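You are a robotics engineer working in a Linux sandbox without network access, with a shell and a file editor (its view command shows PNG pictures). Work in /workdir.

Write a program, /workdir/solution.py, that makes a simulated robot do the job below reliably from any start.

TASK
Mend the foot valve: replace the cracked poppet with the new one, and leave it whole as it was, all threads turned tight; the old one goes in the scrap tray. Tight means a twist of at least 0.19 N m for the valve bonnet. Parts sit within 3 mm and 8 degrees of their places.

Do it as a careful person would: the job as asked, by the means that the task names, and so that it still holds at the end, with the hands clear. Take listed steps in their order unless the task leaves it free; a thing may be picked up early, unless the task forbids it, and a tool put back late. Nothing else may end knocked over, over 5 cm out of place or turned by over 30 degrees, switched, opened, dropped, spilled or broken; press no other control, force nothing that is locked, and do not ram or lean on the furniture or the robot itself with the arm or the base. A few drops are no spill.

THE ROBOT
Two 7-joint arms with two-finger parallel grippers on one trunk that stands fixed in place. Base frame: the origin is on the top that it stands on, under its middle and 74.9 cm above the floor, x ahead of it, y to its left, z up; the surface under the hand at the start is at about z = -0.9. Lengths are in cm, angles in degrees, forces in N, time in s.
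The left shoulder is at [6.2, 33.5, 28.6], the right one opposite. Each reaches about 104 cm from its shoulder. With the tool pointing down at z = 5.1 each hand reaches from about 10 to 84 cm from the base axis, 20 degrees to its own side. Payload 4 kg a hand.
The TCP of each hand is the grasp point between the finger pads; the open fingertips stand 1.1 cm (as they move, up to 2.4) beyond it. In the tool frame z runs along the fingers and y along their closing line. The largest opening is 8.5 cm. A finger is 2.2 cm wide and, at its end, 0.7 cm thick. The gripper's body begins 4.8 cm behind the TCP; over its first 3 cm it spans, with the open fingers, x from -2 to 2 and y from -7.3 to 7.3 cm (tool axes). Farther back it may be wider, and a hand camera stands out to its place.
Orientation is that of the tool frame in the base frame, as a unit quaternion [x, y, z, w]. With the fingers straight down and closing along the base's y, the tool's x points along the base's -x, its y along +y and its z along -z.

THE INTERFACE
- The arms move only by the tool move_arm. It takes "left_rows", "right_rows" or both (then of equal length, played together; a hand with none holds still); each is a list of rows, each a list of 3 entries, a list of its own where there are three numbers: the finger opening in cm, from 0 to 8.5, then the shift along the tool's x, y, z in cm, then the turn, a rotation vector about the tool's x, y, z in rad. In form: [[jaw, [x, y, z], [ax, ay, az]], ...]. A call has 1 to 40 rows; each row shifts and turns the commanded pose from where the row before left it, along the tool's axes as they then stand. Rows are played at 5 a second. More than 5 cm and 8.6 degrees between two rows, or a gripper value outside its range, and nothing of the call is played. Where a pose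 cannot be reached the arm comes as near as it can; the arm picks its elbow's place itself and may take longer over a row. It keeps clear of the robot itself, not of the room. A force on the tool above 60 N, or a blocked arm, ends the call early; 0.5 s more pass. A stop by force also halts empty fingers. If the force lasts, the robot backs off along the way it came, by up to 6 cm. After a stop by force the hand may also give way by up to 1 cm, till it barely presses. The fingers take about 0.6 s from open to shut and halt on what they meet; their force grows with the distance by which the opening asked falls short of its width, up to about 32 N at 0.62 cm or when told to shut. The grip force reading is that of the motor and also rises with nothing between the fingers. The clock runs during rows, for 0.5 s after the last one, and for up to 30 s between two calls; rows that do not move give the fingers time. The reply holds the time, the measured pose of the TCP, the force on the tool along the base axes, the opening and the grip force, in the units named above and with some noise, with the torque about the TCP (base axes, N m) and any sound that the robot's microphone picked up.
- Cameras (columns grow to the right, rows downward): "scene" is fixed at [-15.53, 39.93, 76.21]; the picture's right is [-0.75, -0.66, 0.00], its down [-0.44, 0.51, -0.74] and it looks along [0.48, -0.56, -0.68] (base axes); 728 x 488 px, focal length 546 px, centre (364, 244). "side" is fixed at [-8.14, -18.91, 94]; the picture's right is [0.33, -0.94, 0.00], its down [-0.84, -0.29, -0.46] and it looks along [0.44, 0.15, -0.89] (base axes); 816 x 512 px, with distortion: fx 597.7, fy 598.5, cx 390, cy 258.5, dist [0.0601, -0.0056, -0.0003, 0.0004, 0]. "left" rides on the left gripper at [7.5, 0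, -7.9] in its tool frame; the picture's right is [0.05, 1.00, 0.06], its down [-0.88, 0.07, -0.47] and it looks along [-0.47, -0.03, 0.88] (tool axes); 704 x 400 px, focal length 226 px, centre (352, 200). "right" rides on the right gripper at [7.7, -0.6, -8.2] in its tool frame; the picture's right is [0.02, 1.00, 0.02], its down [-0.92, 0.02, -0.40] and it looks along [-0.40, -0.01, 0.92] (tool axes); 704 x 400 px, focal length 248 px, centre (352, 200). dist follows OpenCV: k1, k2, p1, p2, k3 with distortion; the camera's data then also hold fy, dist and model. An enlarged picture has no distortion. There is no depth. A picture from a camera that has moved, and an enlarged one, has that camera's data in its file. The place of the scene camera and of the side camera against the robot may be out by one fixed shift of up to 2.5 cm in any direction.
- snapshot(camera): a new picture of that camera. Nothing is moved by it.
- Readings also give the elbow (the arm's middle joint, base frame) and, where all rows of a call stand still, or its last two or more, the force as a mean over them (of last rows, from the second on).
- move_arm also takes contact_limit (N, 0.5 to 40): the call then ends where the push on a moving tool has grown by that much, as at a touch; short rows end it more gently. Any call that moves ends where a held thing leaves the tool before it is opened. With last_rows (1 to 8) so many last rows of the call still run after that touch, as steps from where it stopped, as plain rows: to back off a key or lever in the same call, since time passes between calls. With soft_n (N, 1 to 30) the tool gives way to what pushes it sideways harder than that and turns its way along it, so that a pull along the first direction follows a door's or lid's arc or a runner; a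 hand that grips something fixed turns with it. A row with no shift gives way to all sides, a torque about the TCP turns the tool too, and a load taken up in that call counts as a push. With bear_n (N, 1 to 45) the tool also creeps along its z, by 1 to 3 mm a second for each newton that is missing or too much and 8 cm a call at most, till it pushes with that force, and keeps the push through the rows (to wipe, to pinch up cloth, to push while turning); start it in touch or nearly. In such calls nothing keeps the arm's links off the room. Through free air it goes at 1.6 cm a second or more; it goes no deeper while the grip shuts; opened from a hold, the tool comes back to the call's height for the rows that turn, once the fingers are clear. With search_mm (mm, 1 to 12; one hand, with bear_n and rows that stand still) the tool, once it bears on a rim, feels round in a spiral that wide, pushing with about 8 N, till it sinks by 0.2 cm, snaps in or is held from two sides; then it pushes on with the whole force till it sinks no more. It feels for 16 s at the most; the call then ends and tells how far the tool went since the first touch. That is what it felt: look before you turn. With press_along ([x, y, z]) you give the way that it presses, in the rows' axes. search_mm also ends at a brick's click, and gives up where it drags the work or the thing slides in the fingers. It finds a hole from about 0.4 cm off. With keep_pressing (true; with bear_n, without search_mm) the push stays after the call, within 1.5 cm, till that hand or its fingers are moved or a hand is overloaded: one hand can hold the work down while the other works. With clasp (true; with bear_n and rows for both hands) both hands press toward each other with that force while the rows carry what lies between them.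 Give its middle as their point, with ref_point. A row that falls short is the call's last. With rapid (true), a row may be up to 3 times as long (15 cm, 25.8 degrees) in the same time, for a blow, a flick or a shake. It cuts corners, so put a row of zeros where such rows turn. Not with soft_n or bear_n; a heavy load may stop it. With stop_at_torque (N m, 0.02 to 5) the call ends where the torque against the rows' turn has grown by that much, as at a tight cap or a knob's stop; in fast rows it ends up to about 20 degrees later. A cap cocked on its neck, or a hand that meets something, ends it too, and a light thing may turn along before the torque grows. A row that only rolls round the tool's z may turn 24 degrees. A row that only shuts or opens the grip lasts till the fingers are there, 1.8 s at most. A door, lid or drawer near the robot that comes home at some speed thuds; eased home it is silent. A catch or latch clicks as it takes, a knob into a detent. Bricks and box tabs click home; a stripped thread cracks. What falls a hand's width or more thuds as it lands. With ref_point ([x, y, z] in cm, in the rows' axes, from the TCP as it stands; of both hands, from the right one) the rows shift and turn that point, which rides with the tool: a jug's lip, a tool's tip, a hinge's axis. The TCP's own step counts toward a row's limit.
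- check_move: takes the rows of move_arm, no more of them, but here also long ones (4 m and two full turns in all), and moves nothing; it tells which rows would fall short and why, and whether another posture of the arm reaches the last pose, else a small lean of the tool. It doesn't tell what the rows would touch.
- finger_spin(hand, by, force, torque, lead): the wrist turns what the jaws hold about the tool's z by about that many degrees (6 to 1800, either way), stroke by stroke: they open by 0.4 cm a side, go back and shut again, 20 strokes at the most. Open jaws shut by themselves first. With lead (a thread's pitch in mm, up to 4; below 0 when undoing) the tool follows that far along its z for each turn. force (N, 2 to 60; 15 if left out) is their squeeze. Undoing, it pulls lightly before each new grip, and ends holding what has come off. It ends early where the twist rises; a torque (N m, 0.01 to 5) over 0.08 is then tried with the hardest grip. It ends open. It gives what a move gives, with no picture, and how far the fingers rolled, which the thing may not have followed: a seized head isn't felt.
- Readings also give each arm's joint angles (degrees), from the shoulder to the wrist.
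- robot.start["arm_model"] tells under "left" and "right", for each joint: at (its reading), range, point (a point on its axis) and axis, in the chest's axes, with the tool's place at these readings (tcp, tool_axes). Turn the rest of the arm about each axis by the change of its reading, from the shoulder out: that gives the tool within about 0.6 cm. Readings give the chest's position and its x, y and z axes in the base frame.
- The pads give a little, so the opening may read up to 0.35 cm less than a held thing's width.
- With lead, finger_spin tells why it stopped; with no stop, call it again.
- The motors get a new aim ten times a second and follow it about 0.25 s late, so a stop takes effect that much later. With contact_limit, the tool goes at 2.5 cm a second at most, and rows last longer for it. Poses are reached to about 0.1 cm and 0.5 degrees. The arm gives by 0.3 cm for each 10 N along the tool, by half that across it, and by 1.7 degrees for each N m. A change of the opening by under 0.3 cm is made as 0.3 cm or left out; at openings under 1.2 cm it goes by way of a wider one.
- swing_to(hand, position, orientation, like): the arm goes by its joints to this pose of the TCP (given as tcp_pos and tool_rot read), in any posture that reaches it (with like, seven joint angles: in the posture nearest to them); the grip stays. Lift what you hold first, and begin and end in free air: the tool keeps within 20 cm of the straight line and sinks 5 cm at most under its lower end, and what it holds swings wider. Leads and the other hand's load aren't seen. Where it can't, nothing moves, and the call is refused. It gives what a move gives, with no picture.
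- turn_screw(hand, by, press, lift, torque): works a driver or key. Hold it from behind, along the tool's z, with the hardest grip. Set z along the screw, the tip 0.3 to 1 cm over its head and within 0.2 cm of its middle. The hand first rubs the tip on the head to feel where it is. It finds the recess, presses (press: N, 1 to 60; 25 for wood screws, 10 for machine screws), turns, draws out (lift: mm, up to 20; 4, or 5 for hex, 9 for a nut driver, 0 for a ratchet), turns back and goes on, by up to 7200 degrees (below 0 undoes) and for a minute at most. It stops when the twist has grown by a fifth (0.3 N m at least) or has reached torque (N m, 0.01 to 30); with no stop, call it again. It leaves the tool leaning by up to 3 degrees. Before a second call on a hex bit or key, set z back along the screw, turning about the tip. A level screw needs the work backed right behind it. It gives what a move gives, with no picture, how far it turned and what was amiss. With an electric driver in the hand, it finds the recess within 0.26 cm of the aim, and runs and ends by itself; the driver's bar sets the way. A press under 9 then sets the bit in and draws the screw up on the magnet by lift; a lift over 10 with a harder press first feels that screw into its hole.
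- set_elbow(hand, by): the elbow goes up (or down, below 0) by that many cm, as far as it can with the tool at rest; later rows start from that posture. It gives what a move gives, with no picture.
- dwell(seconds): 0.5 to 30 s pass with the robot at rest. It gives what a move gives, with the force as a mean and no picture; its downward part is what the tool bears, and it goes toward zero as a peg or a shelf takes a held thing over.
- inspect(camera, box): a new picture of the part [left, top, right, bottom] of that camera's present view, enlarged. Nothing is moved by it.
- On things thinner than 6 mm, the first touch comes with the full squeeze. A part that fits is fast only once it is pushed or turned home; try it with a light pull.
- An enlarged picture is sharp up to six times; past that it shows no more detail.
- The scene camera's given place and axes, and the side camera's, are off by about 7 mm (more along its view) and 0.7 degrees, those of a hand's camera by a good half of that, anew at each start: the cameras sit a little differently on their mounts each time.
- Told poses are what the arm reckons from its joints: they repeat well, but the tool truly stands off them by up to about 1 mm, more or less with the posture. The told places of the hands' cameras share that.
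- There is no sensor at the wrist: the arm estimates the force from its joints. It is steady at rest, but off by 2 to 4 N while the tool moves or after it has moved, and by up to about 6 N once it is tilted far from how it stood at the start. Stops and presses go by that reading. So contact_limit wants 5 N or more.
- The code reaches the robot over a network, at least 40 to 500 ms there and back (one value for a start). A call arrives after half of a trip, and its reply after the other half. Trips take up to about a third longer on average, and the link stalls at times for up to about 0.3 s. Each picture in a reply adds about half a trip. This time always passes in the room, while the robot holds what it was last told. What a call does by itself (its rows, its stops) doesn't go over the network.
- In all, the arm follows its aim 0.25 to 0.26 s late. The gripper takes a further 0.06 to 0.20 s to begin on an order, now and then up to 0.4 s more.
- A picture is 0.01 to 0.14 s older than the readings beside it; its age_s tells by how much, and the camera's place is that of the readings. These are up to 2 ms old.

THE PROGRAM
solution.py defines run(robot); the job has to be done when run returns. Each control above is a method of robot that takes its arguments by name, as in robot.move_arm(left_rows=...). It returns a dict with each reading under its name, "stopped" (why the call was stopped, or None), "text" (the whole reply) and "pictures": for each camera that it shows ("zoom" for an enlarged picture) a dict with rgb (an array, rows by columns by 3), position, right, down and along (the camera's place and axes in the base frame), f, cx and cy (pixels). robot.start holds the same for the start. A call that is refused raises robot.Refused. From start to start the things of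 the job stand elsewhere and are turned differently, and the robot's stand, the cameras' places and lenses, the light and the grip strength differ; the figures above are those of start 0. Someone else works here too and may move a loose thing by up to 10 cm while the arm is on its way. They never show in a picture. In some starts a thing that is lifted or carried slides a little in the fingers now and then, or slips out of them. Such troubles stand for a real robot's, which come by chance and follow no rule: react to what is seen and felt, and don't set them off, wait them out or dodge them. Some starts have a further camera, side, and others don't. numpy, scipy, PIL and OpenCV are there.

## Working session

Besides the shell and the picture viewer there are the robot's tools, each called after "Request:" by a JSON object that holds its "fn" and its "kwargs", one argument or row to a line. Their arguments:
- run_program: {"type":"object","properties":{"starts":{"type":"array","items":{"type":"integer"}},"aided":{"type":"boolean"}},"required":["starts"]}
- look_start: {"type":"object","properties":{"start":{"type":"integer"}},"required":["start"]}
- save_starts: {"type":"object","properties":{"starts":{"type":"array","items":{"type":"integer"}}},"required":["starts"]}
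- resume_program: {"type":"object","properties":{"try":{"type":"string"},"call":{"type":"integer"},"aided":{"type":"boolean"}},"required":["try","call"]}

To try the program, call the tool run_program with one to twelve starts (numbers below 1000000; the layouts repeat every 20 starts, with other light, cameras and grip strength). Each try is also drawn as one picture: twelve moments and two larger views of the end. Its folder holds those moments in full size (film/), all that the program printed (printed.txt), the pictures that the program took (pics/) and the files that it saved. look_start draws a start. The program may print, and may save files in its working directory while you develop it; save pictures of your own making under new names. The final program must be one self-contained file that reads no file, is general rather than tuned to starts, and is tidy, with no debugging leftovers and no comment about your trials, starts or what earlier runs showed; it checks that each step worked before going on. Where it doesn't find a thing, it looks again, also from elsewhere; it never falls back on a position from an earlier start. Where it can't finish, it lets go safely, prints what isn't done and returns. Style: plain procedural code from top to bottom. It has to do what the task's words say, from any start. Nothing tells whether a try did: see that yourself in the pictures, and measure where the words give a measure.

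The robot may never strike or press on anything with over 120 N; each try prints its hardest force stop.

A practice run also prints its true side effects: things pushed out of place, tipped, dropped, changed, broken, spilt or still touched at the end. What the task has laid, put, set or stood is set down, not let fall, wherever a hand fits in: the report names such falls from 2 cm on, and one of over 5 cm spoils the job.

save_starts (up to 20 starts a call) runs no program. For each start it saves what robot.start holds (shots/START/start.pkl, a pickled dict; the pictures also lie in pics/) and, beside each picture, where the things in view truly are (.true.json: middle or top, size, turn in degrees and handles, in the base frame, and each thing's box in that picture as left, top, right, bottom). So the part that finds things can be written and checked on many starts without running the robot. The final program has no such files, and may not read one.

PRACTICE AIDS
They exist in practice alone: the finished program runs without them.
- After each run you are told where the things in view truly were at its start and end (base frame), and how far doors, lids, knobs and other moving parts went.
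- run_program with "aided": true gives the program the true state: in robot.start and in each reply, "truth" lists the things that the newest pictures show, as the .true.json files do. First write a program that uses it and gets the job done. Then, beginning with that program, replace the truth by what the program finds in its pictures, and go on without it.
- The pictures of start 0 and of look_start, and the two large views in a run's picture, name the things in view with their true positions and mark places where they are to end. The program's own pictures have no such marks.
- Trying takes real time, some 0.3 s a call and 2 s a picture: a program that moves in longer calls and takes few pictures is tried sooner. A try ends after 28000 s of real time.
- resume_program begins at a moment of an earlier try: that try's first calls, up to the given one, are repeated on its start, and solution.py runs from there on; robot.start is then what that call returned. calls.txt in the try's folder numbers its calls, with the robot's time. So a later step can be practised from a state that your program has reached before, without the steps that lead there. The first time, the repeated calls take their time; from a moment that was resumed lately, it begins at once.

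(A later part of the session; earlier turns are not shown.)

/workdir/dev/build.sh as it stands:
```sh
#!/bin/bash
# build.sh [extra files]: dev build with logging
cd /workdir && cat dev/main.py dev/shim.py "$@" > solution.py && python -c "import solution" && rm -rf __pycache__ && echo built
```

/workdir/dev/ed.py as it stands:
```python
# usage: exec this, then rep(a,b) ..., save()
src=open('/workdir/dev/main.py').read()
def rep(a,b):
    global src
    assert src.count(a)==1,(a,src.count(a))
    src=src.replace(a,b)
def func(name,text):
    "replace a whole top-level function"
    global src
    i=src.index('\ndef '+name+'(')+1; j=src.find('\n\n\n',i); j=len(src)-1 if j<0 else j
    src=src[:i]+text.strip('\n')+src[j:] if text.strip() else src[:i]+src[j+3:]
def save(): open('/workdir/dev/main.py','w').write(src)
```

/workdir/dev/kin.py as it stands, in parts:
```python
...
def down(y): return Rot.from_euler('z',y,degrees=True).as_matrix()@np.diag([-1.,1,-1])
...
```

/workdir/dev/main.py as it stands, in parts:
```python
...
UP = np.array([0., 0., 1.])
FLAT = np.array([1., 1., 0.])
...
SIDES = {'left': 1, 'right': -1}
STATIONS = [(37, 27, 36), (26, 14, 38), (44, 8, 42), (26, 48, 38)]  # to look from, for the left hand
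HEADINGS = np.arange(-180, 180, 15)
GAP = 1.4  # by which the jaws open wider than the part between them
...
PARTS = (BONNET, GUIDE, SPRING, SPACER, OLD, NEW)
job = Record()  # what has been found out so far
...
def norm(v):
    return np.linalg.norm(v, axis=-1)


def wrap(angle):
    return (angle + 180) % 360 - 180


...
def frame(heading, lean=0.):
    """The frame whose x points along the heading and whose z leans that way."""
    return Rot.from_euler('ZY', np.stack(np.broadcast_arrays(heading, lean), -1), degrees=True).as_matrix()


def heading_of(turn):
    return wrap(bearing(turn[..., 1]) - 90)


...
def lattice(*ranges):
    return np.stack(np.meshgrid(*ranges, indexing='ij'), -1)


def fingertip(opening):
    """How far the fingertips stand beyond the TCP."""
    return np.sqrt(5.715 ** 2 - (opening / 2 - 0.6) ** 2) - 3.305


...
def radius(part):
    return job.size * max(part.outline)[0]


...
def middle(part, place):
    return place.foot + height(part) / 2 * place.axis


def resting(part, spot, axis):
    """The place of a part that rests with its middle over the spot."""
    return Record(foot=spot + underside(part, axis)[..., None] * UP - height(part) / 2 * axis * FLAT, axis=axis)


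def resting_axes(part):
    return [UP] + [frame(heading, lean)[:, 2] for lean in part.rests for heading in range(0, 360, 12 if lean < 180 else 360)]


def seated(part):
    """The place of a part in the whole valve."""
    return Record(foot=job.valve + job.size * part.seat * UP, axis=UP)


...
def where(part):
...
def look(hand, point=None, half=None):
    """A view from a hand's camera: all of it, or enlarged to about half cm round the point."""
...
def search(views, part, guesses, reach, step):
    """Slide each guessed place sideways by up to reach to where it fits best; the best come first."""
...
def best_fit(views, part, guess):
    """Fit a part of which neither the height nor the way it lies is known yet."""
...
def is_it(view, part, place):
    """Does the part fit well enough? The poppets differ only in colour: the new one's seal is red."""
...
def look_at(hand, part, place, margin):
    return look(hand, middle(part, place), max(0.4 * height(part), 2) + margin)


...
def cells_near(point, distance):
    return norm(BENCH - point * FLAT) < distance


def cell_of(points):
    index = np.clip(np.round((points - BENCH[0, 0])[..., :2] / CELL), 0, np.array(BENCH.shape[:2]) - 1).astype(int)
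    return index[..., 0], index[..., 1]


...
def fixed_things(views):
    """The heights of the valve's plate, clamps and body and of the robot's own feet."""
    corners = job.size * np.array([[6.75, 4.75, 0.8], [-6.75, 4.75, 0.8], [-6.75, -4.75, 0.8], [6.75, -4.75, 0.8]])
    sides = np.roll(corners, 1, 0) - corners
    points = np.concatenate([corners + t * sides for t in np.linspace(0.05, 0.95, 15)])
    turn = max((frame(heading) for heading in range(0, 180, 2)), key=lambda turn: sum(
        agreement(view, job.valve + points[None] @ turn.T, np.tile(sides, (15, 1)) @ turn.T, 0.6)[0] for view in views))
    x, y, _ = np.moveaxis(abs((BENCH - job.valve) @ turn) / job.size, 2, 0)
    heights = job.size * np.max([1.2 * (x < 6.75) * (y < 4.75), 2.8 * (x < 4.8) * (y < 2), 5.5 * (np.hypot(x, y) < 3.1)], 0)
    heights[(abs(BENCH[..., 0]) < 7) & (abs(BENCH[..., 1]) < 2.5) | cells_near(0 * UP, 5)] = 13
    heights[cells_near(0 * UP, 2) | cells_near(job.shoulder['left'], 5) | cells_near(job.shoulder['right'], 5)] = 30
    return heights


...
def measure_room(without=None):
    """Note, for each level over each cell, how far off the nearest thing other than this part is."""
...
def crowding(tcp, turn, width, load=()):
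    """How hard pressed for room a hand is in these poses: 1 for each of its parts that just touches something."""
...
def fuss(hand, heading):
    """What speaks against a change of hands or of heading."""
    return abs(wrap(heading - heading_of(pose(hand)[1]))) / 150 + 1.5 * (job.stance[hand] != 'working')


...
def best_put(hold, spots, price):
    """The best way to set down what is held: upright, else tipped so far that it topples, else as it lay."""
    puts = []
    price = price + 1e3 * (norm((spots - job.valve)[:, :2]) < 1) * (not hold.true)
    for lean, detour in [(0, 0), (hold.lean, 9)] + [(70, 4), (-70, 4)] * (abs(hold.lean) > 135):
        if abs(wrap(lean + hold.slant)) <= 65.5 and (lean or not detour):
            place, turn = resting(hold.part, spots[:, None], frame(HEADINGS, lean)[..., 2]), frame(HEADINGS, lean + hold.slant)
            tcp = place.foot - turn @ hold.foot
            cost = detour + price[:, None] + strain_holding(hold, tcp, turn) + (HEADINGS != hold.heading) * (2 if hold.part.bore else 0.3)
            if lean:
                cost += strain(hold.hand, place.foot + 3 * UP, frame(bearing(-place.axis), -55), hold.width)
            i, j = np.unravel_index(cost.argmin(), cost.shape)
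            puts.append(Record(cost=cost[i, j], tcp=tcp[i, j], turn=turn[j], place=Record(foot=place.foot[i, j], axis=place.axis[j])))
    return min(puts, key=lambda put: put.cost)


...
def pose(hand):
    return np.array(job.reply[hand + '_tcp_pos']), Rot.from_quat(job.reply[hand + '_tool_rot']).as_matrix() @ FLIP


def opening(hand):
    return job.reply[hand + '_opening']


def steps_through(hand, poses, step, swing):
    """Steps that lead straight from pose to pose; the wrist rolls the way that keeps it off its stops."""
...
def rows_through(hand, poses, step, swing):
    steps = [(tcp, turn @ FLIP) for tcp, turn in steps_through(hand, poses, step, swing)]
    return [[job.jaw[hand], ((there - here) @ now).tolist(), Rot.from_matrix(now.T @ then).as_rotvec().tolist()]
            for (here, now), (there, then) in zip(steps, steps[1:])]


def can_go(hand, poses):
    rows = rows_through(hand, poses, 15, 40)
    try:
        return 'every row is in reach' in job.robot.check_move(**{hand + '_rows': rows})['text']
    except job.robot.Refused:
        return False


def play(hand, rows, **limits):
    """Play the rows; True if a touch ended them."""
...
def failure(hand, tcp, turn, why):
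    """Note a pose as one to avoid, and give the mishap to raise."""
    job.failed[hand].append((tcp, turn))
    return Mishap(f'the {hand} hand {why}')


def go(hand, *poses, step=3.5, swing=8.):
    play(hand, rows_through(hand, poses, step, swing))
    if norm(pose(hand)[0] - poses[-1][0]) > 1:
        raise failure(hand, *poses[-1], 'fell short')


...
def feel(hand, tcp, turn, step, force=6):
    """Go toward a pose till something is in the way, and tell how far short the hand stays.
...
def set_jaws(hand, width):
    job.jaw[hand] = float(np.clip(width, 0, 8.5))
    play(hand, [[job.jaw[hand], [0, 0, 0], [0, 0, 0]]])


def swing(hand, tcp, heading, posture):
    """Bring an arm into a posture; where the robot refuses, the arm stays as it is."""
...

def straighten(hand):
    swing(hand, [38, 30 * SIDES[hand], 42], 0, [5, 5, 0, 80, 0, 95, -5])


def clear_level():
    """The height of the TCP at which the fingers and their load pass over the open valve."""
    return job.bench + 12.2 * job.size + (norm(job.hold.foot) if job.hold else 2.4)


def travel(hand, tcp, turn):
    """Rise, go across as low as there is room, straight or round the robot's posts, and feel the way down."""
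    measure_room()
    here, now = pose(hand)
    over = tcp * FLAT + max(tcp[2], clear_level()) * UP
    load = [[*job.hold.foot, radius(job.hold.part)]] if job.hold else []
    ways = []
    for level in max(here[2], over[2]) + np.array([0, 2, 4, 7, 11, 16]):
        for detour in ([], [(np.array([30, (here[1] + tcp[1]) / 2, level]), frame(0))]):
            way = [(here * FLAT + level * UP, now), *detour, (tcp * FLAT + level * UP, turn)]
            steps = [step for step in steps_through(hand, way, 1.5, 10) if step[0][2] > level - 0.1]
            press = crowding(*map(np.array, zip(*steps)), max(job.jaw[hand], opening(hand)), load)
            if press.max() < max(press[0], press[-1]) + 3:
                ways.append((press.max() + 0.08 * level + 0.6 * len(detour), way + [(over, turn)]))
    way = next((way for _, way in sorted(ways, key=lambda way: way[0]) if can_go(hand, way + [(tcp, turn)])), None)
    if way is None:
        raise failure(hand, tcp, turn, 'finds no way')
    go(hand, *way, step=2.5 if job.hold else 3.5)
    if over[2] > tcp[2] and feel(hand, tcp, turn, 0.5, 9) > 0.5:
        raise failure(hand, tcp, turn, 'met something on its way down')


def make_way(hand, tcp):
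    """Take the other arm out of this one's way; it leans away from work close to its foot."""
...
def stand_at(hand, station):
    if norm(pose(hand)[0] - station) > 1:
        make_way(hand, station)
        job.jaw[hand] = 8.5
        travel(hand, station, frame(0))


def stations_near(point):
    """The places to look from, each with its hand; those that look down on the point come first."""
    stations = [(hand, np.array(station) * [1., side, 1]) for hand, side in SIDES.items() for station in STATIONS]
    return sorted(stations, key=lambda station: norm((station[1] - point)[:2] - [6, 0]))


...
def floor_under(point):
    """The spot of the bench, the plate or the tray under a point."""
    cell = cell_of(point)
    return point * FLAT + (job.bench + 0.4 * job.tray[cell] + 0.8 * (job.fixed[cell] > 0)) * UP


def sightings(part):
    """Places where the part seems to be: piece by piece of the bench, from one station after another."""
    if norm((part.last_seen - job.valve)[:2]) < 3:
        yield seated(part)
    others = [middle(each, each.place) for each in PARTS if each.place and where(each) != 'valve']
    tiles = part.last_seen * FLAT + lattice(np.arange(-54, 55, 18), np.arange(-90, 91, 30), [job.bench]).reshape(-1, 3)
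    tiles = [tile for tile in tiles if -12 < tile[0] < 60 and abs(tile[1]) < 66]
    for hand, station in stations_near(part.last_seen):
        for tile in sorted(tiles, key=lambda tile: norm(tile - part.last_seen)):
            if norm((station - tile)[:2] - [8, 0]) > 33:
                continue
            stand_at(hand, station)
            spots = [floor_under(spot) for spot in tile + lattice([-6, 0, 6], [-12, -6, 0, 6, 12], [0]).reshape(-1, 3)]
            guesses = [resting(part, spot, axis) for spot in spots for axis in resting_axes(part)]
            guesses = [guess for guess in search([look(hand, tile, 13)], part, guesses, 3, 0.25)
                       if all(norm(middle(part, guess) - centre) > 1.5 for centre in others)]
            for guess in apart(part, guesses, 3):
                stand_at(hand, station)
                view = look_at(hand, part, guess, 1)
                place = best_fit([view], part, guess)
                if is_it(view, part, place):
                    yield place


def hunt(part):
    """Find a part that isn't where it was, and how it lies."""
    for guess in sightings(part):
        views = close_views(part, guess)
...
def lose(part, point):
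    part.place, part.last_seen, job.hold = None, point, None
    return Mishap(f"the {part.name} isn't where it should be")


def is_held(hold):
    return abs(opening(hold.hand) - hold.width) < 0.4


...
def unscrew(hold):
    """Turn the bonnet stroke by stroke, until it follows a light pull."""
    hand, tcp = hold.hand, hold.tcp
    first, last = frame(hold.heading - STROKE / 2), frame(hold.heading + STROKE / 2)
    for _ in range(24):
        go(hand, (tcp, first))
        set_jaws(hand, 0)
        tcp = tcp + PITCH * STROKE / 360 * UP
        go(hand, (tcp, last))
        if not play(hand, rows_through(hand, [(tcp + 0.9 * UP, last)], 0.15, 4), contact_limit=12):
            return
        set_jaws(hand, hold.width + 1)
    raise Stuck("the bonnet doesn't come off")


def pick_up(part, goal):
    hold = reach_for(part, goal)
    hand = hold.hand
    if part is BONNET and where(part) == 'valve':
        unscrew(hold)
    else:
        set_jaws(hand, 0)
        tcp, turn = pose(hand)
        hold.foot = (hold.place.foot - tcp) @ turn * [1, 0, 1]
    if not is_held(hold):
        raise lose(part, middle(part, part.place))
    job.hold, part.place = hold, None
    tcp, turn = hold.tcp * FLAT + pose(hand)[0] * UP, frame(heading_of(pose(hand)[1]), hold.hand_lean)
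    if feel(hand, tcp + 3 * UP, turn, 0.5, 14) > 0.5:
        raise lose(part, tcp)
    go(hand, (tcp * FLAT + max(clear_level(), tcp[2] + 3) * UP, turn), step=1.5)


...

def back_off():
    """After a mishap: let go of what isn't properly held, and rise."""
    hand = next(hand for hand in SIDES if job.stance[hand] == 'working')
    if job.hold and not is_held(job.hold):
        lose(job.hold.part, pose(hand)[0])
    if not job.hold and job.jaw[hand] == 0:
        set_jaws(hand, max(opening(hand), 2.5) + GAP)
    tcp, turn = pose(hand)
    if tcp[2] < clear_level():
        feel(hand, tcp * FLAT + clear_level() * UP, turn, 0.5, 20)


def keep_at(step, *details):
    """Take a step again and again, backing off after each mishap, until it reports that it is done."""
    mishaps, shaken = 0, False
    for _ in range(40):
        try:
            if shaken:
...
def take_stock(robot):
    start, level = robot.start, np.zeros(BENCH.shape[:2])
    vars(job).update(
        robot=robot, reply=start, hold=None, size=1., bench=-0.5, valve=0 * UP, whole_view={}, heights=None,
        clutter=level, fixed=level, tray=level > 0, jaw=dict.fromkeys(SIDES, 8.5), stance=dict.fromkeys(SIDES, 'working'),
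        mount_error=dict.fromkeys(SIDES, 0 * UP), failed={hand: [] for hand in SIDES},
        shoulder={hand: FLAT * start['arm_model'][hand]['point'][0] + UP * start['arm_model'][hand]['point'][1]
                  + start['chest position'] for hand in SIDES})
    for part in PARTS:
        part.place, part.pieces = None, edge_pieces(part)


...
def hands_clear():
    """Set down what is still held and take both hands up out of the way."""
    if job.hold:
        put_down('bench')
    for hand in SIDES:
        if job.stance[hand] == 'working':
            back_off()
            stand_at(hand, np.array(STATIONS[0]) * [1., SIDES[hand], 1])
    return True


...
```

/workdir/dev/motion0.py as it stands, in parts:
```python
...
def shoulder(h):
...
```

View /tmp/a.png

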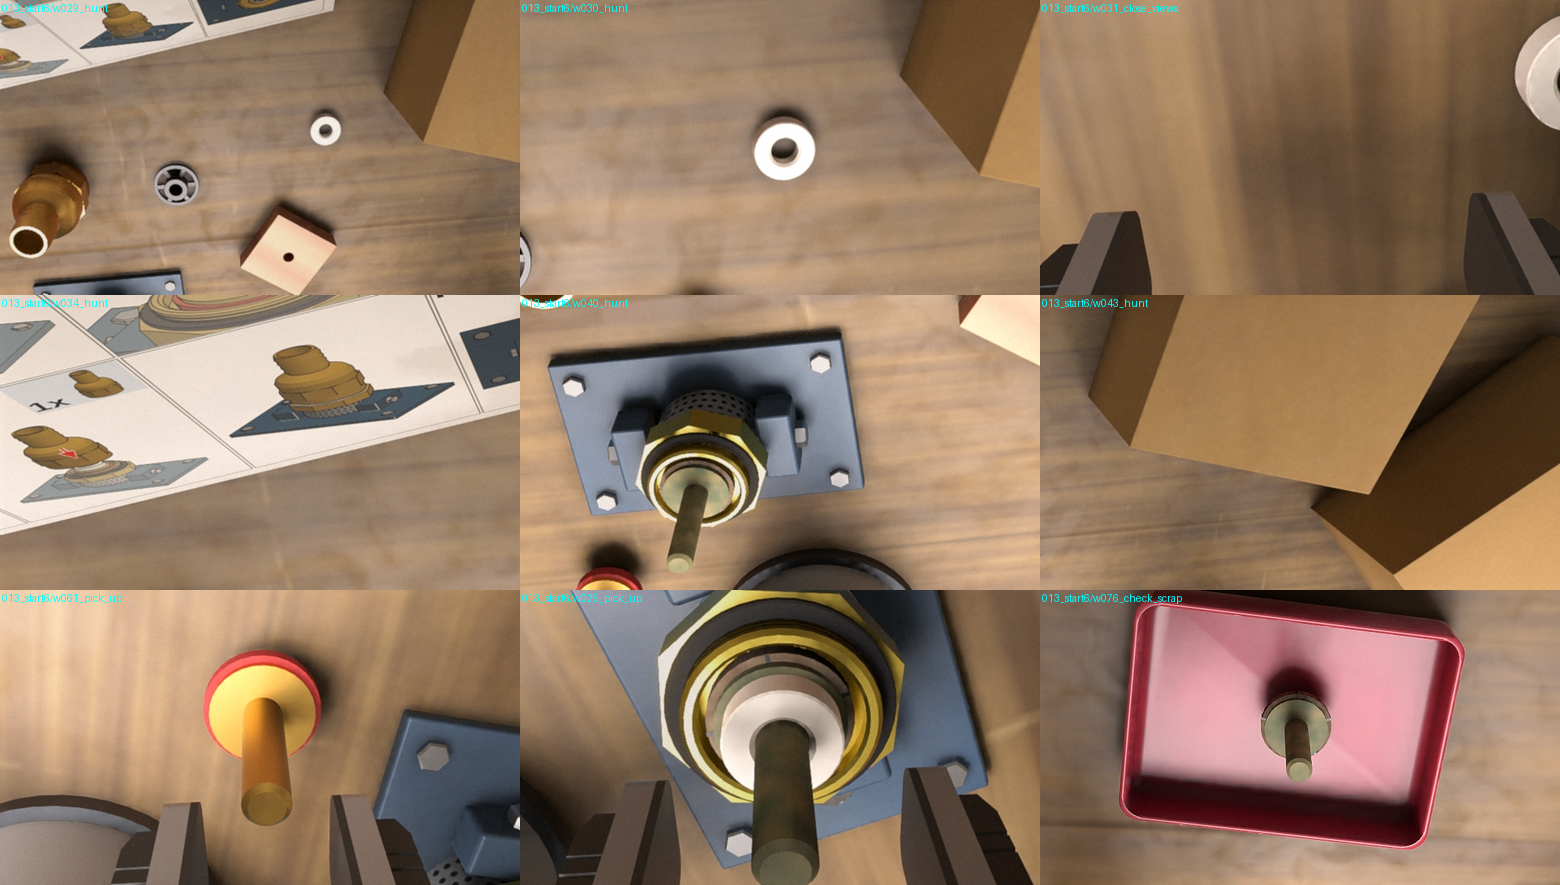

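```bash
cd /workdir && python - <<'EOF'
exec(open('/workdir/dev/ed.py').read())
rep("+ (HEADINGS != hold.heading) * (2 if hold.part.bore else 0.3)","+ abs(wrap(HEADINGS - hold.heading)) / 80")
rep("heading_of(pose(hand)[1]))) / 150 + 1.5 * (job.stance[hand] != 'working')","heading_of(pose(hand)[1]))) / 100 + 2.5 * (job.stance[hand] != 'working')")
rep("cells_near(job.shoulder['left'], 5) | cells_near(job.shoulder['right'], 5)] = 30","cells_near(job.shoulder['left'], 6.5) | cells_near(job.shoulder['right'], 6.5)] = 30")
func('travel','''
def travel(hand, tcp, turn):
    """Rise, go across as low as there is room, straight or round the robot's posts, and feel the way down."""
    measure_room()
    here, now = pose(hand)
    over = at_least(tcp, clear_level())
    load = [[*job.hold.foot, radius(job.hold.part)]] if job.hold else []
    ways = []
    for level in clear_level() + np.array([0, 2, 4, 7, 12, 20]):
        for detour in ([], [(at_least((here + tcp) / 2 * [0, 1, 1] + [32, 0, 0], level), frame(0))]):
            way = [(at_least(here, level), now), *detour, (at_least(tcp, level), turn)]
            steps = [step for step in steps_through(hand, way, 1.5, 10) if step[0][2] > level - 0.1]
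            press = crowding(*map(np.array, zip(*steps)), max(job.jaw[hand], opening(hand)), load)
            if press.max() < max(press[0], press[-1]) + 3:
                ways.append((3 * press.max() + 0.08 * level + 0.6 * len(detour), way + [(over, turn)]))
    way = next((way for _, way in sorted(ways, key=lambda way: way[0]) if can_go(hand, way + [(tcp, turn)])), None)
    if way is None:
        job.cramped = True
        raise failure(hand, tcp, turn, 'finds no way')
    go(hand, *way, step=2.5 if job.hold else 3.5)
    if over[2] > tcp[2] and feel(hand, tcp, turn, 0.5, 9) > 0.5:
        raise failure(hand, tcp, turn, 'met something on its way down')
''')
rep('''def fingertip(opening):''','''def at_least(point, level):
    return point * FLAT + max(point[2], level) * UP


def fingertip(opening):''')
func('sightings','''
def sightings(part):
    """Places where the part seems to be: piece by piece of the bench, from one station after another."""
    if norm((part.last_seen - job.valve)[:2]) < 3:
        yield seated(part)
    ruled_out = [middle(each, each.place) for each in PARTS if each.place and where(each) != 'valve']
    tiles = part.last_seen * FLAT + lattice(np.arange(-54, 55, 18), np.arange(-90, 91, 30), [job.bench]).reshape(-1, 3)
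    tiles = sorted((tile for tile in tiles if -12 < tile[0] < 60 and abs(tile[1]) < 66), key=lambda tile: norm(tile - part.last_seen))
    for hand, station in stations_near(part.last_seen):
        waiting = [tile for tile in tiles if norm((station - tile)[:2] - [8, 0]) < 33]
        while waiting:
            tile = waiting.pop(0)
            stand_at(hand, station)
            spots = [floor_under(spot) for spot in tile + lattice([-6, 0, 6], [-12, -6, 0, 6, 12], [0]).reshape(-1, 3)]
            guesses = [resting(part, spot, axis) for spot in spots for axis in resting_axes(part)]
            guesses = [guess for guess in search([look(hand, tile, 13)], part, guesses, 3, 0.25)
                       if guess.score > 0.5 * part.least and job.clutter[cell_of(middle(part, guess))] < 25]
            for guess in apart(part, guesses, ruled_out):
                stand_at(hand, station)
                view = look_at(hand, part, guess, 1)
                place = best_fit([view], part, guess)
                if is_it(view, part, place):
                    yield place
                    if norm(pose(hand)[0] - station) > 1:  # it may have been moved while the hand came closer
                        waiting.insert(0, floor_under(middle(part, place)))
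                    ruled_out.append(middle(part, guess))
''')
func('apart','''
def apart(part, places, ruled_out):
    """The first three of the places that lie neither on one another nor on a point that is ruled out."""
    chosen, taken = [], list(ruled_out)
    for place in places:
        if len(chosen) < 3 and all(norm(middle(part, place) - point) > 2 for point in taken):
            chosen.append(place)
            taken.append(middle(part, place))
    return chosen
''')
rep('''        if not play(hand, rows_through(hand, [(tcp + 0.9 * UP, last)], 0.15, 4), contact_limit=12):
            return
''','''        play(hand, rows_through(hand, [(tcp + 0.9 * UP, pose(hand)[1])], 0.15, 4), contact_limit=12)
        if pose(hand)[0][2] > tcp[2] + 0.75:
            return
''')
rep("go(hand, (tcp * FLAT + max(clear_level(), tcp[2] + 3) * UP, turn), step=1.5)","go(hand, (at_least(tcp + 3 * UP, clear_level()), turn), step=1.5)")
func('back_off','''
def back_off():
    """After a mishap: let go of what isn't properly held, rise, and take a better posture if need be."""
    hand = min(SIDES, key=lambda hand: (job.stance[hand] != 'working', pose(hand)[0][2]))
    if job.hold and not is_held(job.hold):
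        lose(job.hold.part, pose(hand)[0])
    if not job.hold and job.jaw[hand] == 0:
        set_jaws(hand, max(opening(hand), 2.5) + GAP)
    tcp, turn = pose(hand)
    if tcp[2] < clear_level() - 0.5:
        feel(hand, at_least(tcp, clear_level()), turn, 0.5, 20)
    if job.cramped:
        make_way(hand, home(hand))
        travel(hand, home(hand), frame(0))
        straighten(hand)
        job.cramped = False
''')
func('straighten','''
def home(hand):
    return np.array([38., 30 * SIDES[hand], 42])


def straighten(hand):
    swing(hand, home(hand), 0, [5, 5, 0, 80, 0, 95, -5])
''')
rep("reply=start, hold=None,","reply=start, hold=None, cramped=False,")
rep("            stand_at(hand, np.array(STATIONS[0]) * [1., SIDES[hand], 1])\n","            stand_at(hand, home(hand))\n")
save()
EOF
dev/build.sh; awk '$1>=601 && $1<=660' runs/013_start0/log.txt | sed -E 's/(left|right) joints allow.*z of//' | cut -c1-290 | head -20;  awk '$1>=800 && $1<=850' runs/013_start0/log.txt | sed -E 's/(left|right) joints allow.*z of//' | cut -c1-330 | head -12
```

```text
built
 601.3   look w046_put_down.pkl [23.46 -7.66  9.29]
 601.3   refine bonnet 1 {foot=[23.38 -7.48  4.44] axis=[0. 0. 1.] score=0.69} moved [ 0.02 -0.02  0.01]
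 601.3   = locate left bonnet {foot=[23.46 -7.66  4.43] axis=[ 0. -0.  1.]} 1.20 -> {foot=[23.38 -7.48  4.44] axis=[0. 0. 1.] score=0.69} cpu 0.1 TRUTH [23.5, -7.6, 9.3] tilt 2 ERR [-0.12  0.12 -0.  ]
 601.3  > tighten
 601.3   = best_hold bonnet valve -> hold(left h-60 l0 s0 tcp[23.38 -7.48 13.58] foot[ 0.    0.   -9.14]) cpu 0.4 strain 0.1
 601.3   . move l 3  [23.35, -7.44, 17.55] h-60/l0 F [-0.9, 0.0, 0.6] Mz -0.02 o 4.39 j [-90, -29, -142, 98, -20, 59, 15] ez 64 : [170.0, -140.0]
 603.5   look w047_tighten.pkl [23.38 -7.48  9.3 ]
 603.5   refine bonnet 1 {foot=[23.37 -7.45  4.47] axis=[0. 0. 1.] score=0.70} moved [-0.01  0.02  0.03]
 603.5   = locate left bonnet {foot=[23.38 -7.48  4.44] axis=[0. 0. 1.] score=0.69} 1.20 -> {foot=[23.37 -7.45  4.47] axis=[0. 0. 1.] score=0.70} cpu 0.1 TRUTH [23.5, -7.6, 9.3] tilt 2 ERR [-0.13  0.15  0.03]
 603.5   . move l 12 7 [23.39, -7.49, 13.6] h-60/l0 F [0.6, -0.3, 0.2] Mz 0.08 o 4.39 j [-91, -33, -143, 101, -24, 53, 18] ez 63 : [170.0, -130.0]
 606.6   . move l 6  [23.45, -7.65, 13.29] h-15/l0 F [-0.5, 0.7, -0.4] Mz 0.01 o 4.39 j [-85, -37, -131, 101, -32, 56, -18] ez 61 : [220.0, -90.0]
 608.5   . fing l 0  [23.55, -7.66, 13.29] h-105/l0 F [1.0, -0.1, 0.0] Mz 0.01 o 4.39 j [-85, -37, -132, 100, -31, 56, 70] ez 61 fingers rolled: 90.0 strokes: 2
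 616.0   . move l 1  [23.55, -7.66, 13.29] h-105/l0 F [0.9, -0.1, 0.0] Mz 0.01 o 4.39 j [-85, -37, -132, 100, -31, 56, 70] ez 61 : [130.0, -80.0]
 616.8   . move l 12  [23.48, -7.7, 13.27] h-15/l-0 F [0.3, 0.5, 0.1] Mz 0.04 o 4.39 j [-75, -45, -112, 101, -46, 65, -7] ez 57 : [220.0, 0.0]
 619.7   . fing l 0  [23.51, -7.62, 13.16] h-104/l-0 F [0.8, 0.9, 0.3] Mz -0.02 o 4.39 j [-87, -36, -135, 101, -30, 55, 67] ez 62 fingers rolled: 90.0 strokes: 2
 634.0   . move l 1  [23.51, -7.63, 13.16] h-104/l-0 F [0.8, 0.8, 0.4] Mz -0.01 o 4.39 j [-87, -36, -135, 101, -30, 55, 67] ez 62 : [130.0, -100.0]
 634.8   . move l 12  [23.49, -7.65, 13.27] h-15/l-0 F [-0.1, -0.6, -0.6] Mz 0.1 o 4.39 j [-75, -45, -113, 101, -46, 65, -7] ez 57 : [220.0, -10.0]
 637.8   . fing l 0  [23.53, -7.65, 13.22] h-104/l-0 F [0.1, -0.6, 0.0] Mz 0.14 o 4.39 j [-88, -35, -136, 101, -29, 54, 67] ez 62 fingers rolled: 90.0 strokes: 2
 652.1   . move l 1  [23.53, -7.65, 13.23] h-104/l-0 F [0.1, -0.7, 0.1] Mz 0.13 o 4.39 j [-88, -35, -136, 101, -29, 54, 67] ez 62 : [130.0, -100.0]
 652.9   . move l 12  [23.53, -7.69, 13.34] h-15/l0 F [-0.7, -0.3, 0.2] Mz -0.01 o 4.39 j [-76, -45, -113, 100, -45, 65, -8] ez 57 : [220.0, -10.0]
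 807.1   . move l 1  [23.47, -7.59, 13.28] h-104/l-0 F [-0.9, 0.0, 0.3] Mz 0.02 o 4.39 j [-87, -35, -136, 101, -29, 55, 67] ez 62 : [130.0, -100.0]
 807.9   . move l 12  [23.56, -7.74, 13.31] h-15/l-0 F [-0.2, -0.2, 0.3] Mz 0.08 o 4.39 j [-76, -45, -113, 100, -45, 65, -7] ez 57 : [220.0, -10.0]
 810.9   . fing l 0  [23.6, -7.73, 13.28] h-20/l-0 F [-0.5, 0.6, -0.5] Mz 0.06 o 4.39 j [-85, -37, -132, 101, -32, 56, -13] ez 61 fingers rolled: 0.0 strokes: 3 stopped: the twist at the wrist rose to the torque asked for
 830.4   . move l 1  [23.6, -7.73, 13.28] h-20/l-0 F [-0.5, 0.6, -0.5] Mz 0.05 o 4.39 j [-85, -37, -132, 101, -32, 56, -13] ez 61 : [210.0, -80.0]
 831.1   . move l 1  [23.51, -7.66, 13.31] h-15/l-0 F [-0.1, 1.6, -0.8] Mz 0.13 o 4.39 j [-84, -37, -130, 101, -33, 57, -17] ez 61 : [220.0, -80.0]
 831.9   . fing l 0  [23.5, -7.67, 13.3] h-23/l-0 F [1.1, 0.5, -1.0] Mz 0.11 o 4.49 j [-84, -37, -130, 101, -33, 56, -10] ez 61 fingers rolled: 2.0 strokes: 2 stopped: the twist at the wrist rose to the torque asked for
 843.8   . move l 1  [23.5, -7.67, 13.3] h-23/l-0 F [1.2, 0.6, -1.1] Mz 0.1 o 4.49 j [-84, -37, -130, 101, -33, 56, -10] ez 61 : [210.0, -80.0]
 844.6   . move l 10  [23.52, -7.64, 17.53] h-60/l-0 F [-0.5, 0.2, -0.1] Mz 0.05 o 4.49 j [-88, -31, -138, 97, -23, 59, 17] ez 64 : [170.0, -130.0]
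 847.9   > close_views bonnet {foot=[23.51 -7.67  3.78] axis=[0. 0. 1.]}
 847.9    . move l 3  [23.51, -7.67, 18.37] h-60/l0 F [-0.1, 0.3, -0.3] Mz 0.14 o 6.0 j [-88, -30, -137, 96, -22, 61, 17] ez 64 : [170.0, -130.0]
 849.6    look w048_close_views.pkl [23.51 -7.67  8.64]
 849.6    . move l 14  [23.48, -7.72, 18.4] h-150/l0 F [-0.5, -0.3, -0.8] Mz -0.14 o 6.0 j [-95, -28, -148, 97, -16, 59, 101] ez 65 : [80.0, -170.0]
```

Request:
{"fn": "run_program", "kwargs": {
  "starts": [10,9,2,12,14,5,13,16],
  "aided": true
}}

```text
start 10: the program ran to its end; ended at 1127 s after 591 calls; force stops 0; side effects: none; picture: runs/014_start10/film.png
truly, at the start (base frame, cm): 
truly, at the end (base frame, cm): 
1118 Stopping: too many tries have failed. Not done: fit the new poppet, fit the spacer, fit the spring, fit the stem guide, fit the bonnet, tighten the bonnet, check the scrap tray

start 9: the program ran to its end; ended at 939 s after 385 calls; force stops 0; side effects: none; picture: runs/014_start9/film.png
truly, at the start (base frame, cm): new poppet middle [23.9, -22.9, 2.9], turned -103.0 degrees; stem guide middle [15.2, -26.3, 9.1], turned -94.0 degrees; valve bonnet middle [15.2, -26.3, 9.1], turned -94.0 degrees; cracked poppet middle [15.2, -26.3, 6.4], turned -94.0 degrees; scrap tray top [20.2, -5.0, -0.2], turned -93.0 degrees; check valve carton middle [49.4, 14.8, 5.5], turned -152.0 degrees; leaflet middle [46.3, -28.0, 13.0], turned -87.0 degrees; scrap tray middle [20.2, -5.0, 0.9], turned -93.0 degrees; float arm carton middle [46.4, -67.8, 5.5], turned -104.0 degrees; poppet block middle [26.2, -37.9, 2.8], turned -80.0 degrees
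truly, at the end (base frame, cm): new poppet middle [15.2, -26.3, 6.4], turned -103.0 degrees; stem guide middle [15.1, -26.4, 9.1], turned -98.0 degrees; valve bonnet middle [15.2, -26.3, 9.1], turned -80.0 degrees; cracked poppet middle [20.0, -5.0, 3.3], turned -94.0 degrees; scrap tray top [20.2, -5.0, -0.2], turned -93.0 degrees; leaflet middle [46.3, -28.0, 13.0], turned -87.0 degrees; suction hose coil middle [31.7, 34.3, 2.8], turned 31.0 degrees; poppet block middle [26.2, -37.9, 2.8], turned -80.0 degrees
935 The valve is mended.

start 2: the program ran to its end; ended at 1005 s after 462 calls; force stops 0; side effects: none; picture: runs/014_start2/film.png
truly, at the start (base frame, cm): new poppet middle [19.4, 12.0, 4.0], turned 83.0 degrees; stem guide middle [22.9, 6.6, 9.4], turned -89.0 degrees; valve bonnet middle [22.9, 6.6, 9.4], turned -89.0 degrees; cracked poppet middle [22.9, 6.6, 6.7], turned -89.0 degrees; scrap tray top [18.6, 32.2, 0.1], turned -90.0 degrees; check valve carton middle [47.4, 42.6, 10.2], turned -147.0 degrees; leaflet middle [48.6, 0.6, 13.0], turned -89.0 degrees; suction hose coil middle [31.0, 67.8, 3.6], turned -54.0 degrees; poppet block middle [20.4, -13.1, 0.8], turned -88.0 degrees; scrap tray middle [18.6, 32.2, 1.2], turned -90.0 degrees
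truly, at the end (base frame, cm): new poppet middle [22.8, 6.6, 6.7], turned 83.0 degrees; stem guide middle [22.8, 6.6, 9.4], turned -89.0 degrees; valve bonnet middle [22.9, 6.6, 9.4], turned -61.0 degrees; cracked poppet middle [17.8, 33.3, 3.6], turned -143.0 degrees; scrap tray top [18.6, 32.2, 0.1], turned -90.0 degrees; coupling carton middle [31.5, -57.8, 6.1], turned -48.0 degrees; check valve carton middle [47.4, 42.6, 10.2], turned -147.0 degrees; float arm carton middle [55.3, -34.2, 6.1], turned -84.0 degrees
440 Trying again: stopped in row 10 (right hand): the held thing left the tool; the commanded pose is now the measured one
496 Trying again: stopped in row 5 (right hand): the held thing left the tool; the commanded pose is now the measured one
1002 The valve is mended.

start 12: the program ran to its end; ended at 859 s after 404 calls; force stops 0; side effects: none; picture: runs/014_start12/film.png
truly, at the start (base frame, cm): new poppet middle [15.9, -5.2, 3.0], turned -90.0 degrees; stem guide middle [24.7, -7.8, 9.0], turned -89.0 degrees; valve bonnet middle [24.7, -7.8, 9.0], turned -89.0 degrees; scrap tray top [13.9, 12.2, -0.1], turned -70.0 degrees; leaflet middle [51.1, -11.3, 13.7], turned -101.0 degrees; poppet block middle [32.9, -17.0, 0.6], turned -104.0 degrees; float arm carton middle [60.4, -48.9, 5.4], turned -99.0 degrees
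truly, at the end (base frame, cm): new poppet middle [24.7, -7.8, 6.4], turned -87.0 degrees; stem guide middle [24.7, -7.9, 9.0], turned -102.0 degrees; valve bonnet middle [24.7, -7.8, 9.0], turned -22.0 degrees; cracked poppet middle [14.1, 11.9, 3.3], turned -90.0 degrees; scrap tray top [13.9, 12.2, -0.1], turned -70.0 degrees; check valve carton middle [54.2, 34.5, 5.4], turned -84.0 degrees; coupling carton middle [30.8, -71.0, 5.4], turned -114.0 degrees
600 Trying again: stopped in row 4 (right hand): the held thing left the tool; the commanded pose is now the measured one
855 The valve is mended.

start 14: the program ran to its end; ended at 323 s after 242 calls; force stops 0; side effects: none; picture: runs/014_start14/film.png
truly, at the start (base frame, cm): new poppet middle [12.4, -26.7, 2.7], turned -165.0 degrees; stem guide middle [25.4, -3.8, 8.9], turned -94.0 degrees; valve bonnet middle [25.4, -3.8, 8.9], turned -94.0 degrees; scrap tray top [27.6, 20.4, -0.3], turned -100.0 degrees; leaflet middle [50.6, -2.2, 12.5], turned -89.0 degrees; poppet block middle [19.8, -18.5, 0.3], turned -75.0 degrees; check valve carton middle [58.2, 37.3, 5.6], turned -57.0 degrees; float arm carton middle [52.0, -38.6, 5.6], turned -76.0 degrees
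truly, at the end (base frame, cm): 
298 Stopping: the new poppet can't be found. Not done: find the things, take off the bonnet, take off the stem guide, take off the spring, take off the spacer, scrap the cracked poppet, fit the new poppet,

start 5: the program ran to its end; ended at 806 s after 420 calls; force stops 0; side effects: none; picture: runs/014_start5/film.png
truly, at the start (base frame, cm): new poppet middle [39.5, -25.0, 3.0], turned 159.0 degrees; stem guide middle [27.2, -8.4, 9.3], turned -96.0 degrees; valve bonnet middle [27.2, -8.4, 9.3], turned -96.0 degrees; cracked poppet middle [27.2, -8.4, 6.5], turned -96.0 degrees; scrap tray top [20.4, 14.9, -0.2], turned -77.0 degrees; float arm carton middle [52.0, -49.4, 8.2], turned 41.0 degrees; poppet block middle [37.3, -18.6, 0.5], turned -63.0 degrees; leaflet middle [59.7, -6.4, 12.2], turned -109.0 degrees
truly, at the end (base frame, cm): new poppet middle [27.3, -8.4, 6.5], turned 160.0 degrees; stem guide middle [27.3, -8.4, 9.3], turned -97.0 degrees; valve bonnet middle [27.2, -8.4, 9.3], turned -93.0 degrees; cracked poppet middle [20.0, 15.1, 3.4], turned -97.0 degrees; scrap tray top [20.4, 14.9, -0.2], turned -77.0 degrees; coupling carton middle [27.9, -68.1, 10.4], turned -128.0 degrees; float arm carton middle [52.0, -49.4, 8.2], turned 41.0 degrees; check valve carton middle [61.5, 30.6, 5.9], turned -111.0 degrees; suction hose coil middle [43.0, 51.0, 2.9], turned -145.0 degrees
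803 The valve is mended.

start 13: the program ran to its end; ended at 726 s after 355 calls; force stops 0; side effects: none; picture: runs/014_start13/film.png
truly, at the start (base frame, cm): new poppet middle [10.4, 2.4, 3.4], turned 66.0 degrees; stem guide middle [19.5, 8.7, 9.6], turned -85.0 degrees; valve bonnet middle [19.5, 8.7, 9.6], turned -85.0 degrees; cracked poppet middle [19.5, 8.7, 6.9], turned -85.0 degrees; scrap tray top [22.2, 30.2, 0.3], turned -98.0 degrees; leaflet middle [49.2, 9.2, 13.4], turned -90.0 degrees; check valve carton middle [48.8, 48.1, 6.4], turned -111.0 degrees; poppet block middle [20.3, -7.6, 3.3], turned 89.0 degrees; scrap tray middle [22.2, 30.2, 1.4], turned -98.0 degrees
truly, at the end (base frame, cm): new poppet middle [19.4, 8.7, 6.9], turned 66.0 degrees; stem guide middle [19.4, 8.7, 9.6], turned -85.0 degrees; valve bonnet middle [19.5, 8.7, 9.6], turned -77.0 degrees; cracked poppet middle [22.0, 30.0, 3.8], turned -86.0 degrees; scrap tray top [22.2, 30.2, 0.3], turned -98.0 degrees; coupling carton middle [33.2, -54.5, 6.4], turned -66.0 degrees; leaflet middle [49.2, 9.2, 13.4], turned -90.0 degrees; check valve carton middle [48.8, 48.1, 6.4], turned -111.0 degrees; scrap tray middle [22.2, 30.2, 1.4], turned -98.0 degrees
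724 The valve is mended.

start 16: the program ran to its end; ended at 847 s after 414 calls; force stops 0; side effects: none; picture: runs/014_start16/film.png
truly, at the start (base frame, cm): 
truly, at the end (base frame, cm): 
844 The valve is mended.
```

```bash
cd /workdir && wc -l dev/main.py && ls runs | tail -20
```

```text
1184 dev/main.py
012_start19
012_start20
012_start21
012_start22
012_start23
012_start24
012_start27
012_start28
013_start0
013_start10
013_start6
013_start9
014_start10
014_start12
014_start13
014_start14
014_start16
014_start2
014_start5
014_start9
```

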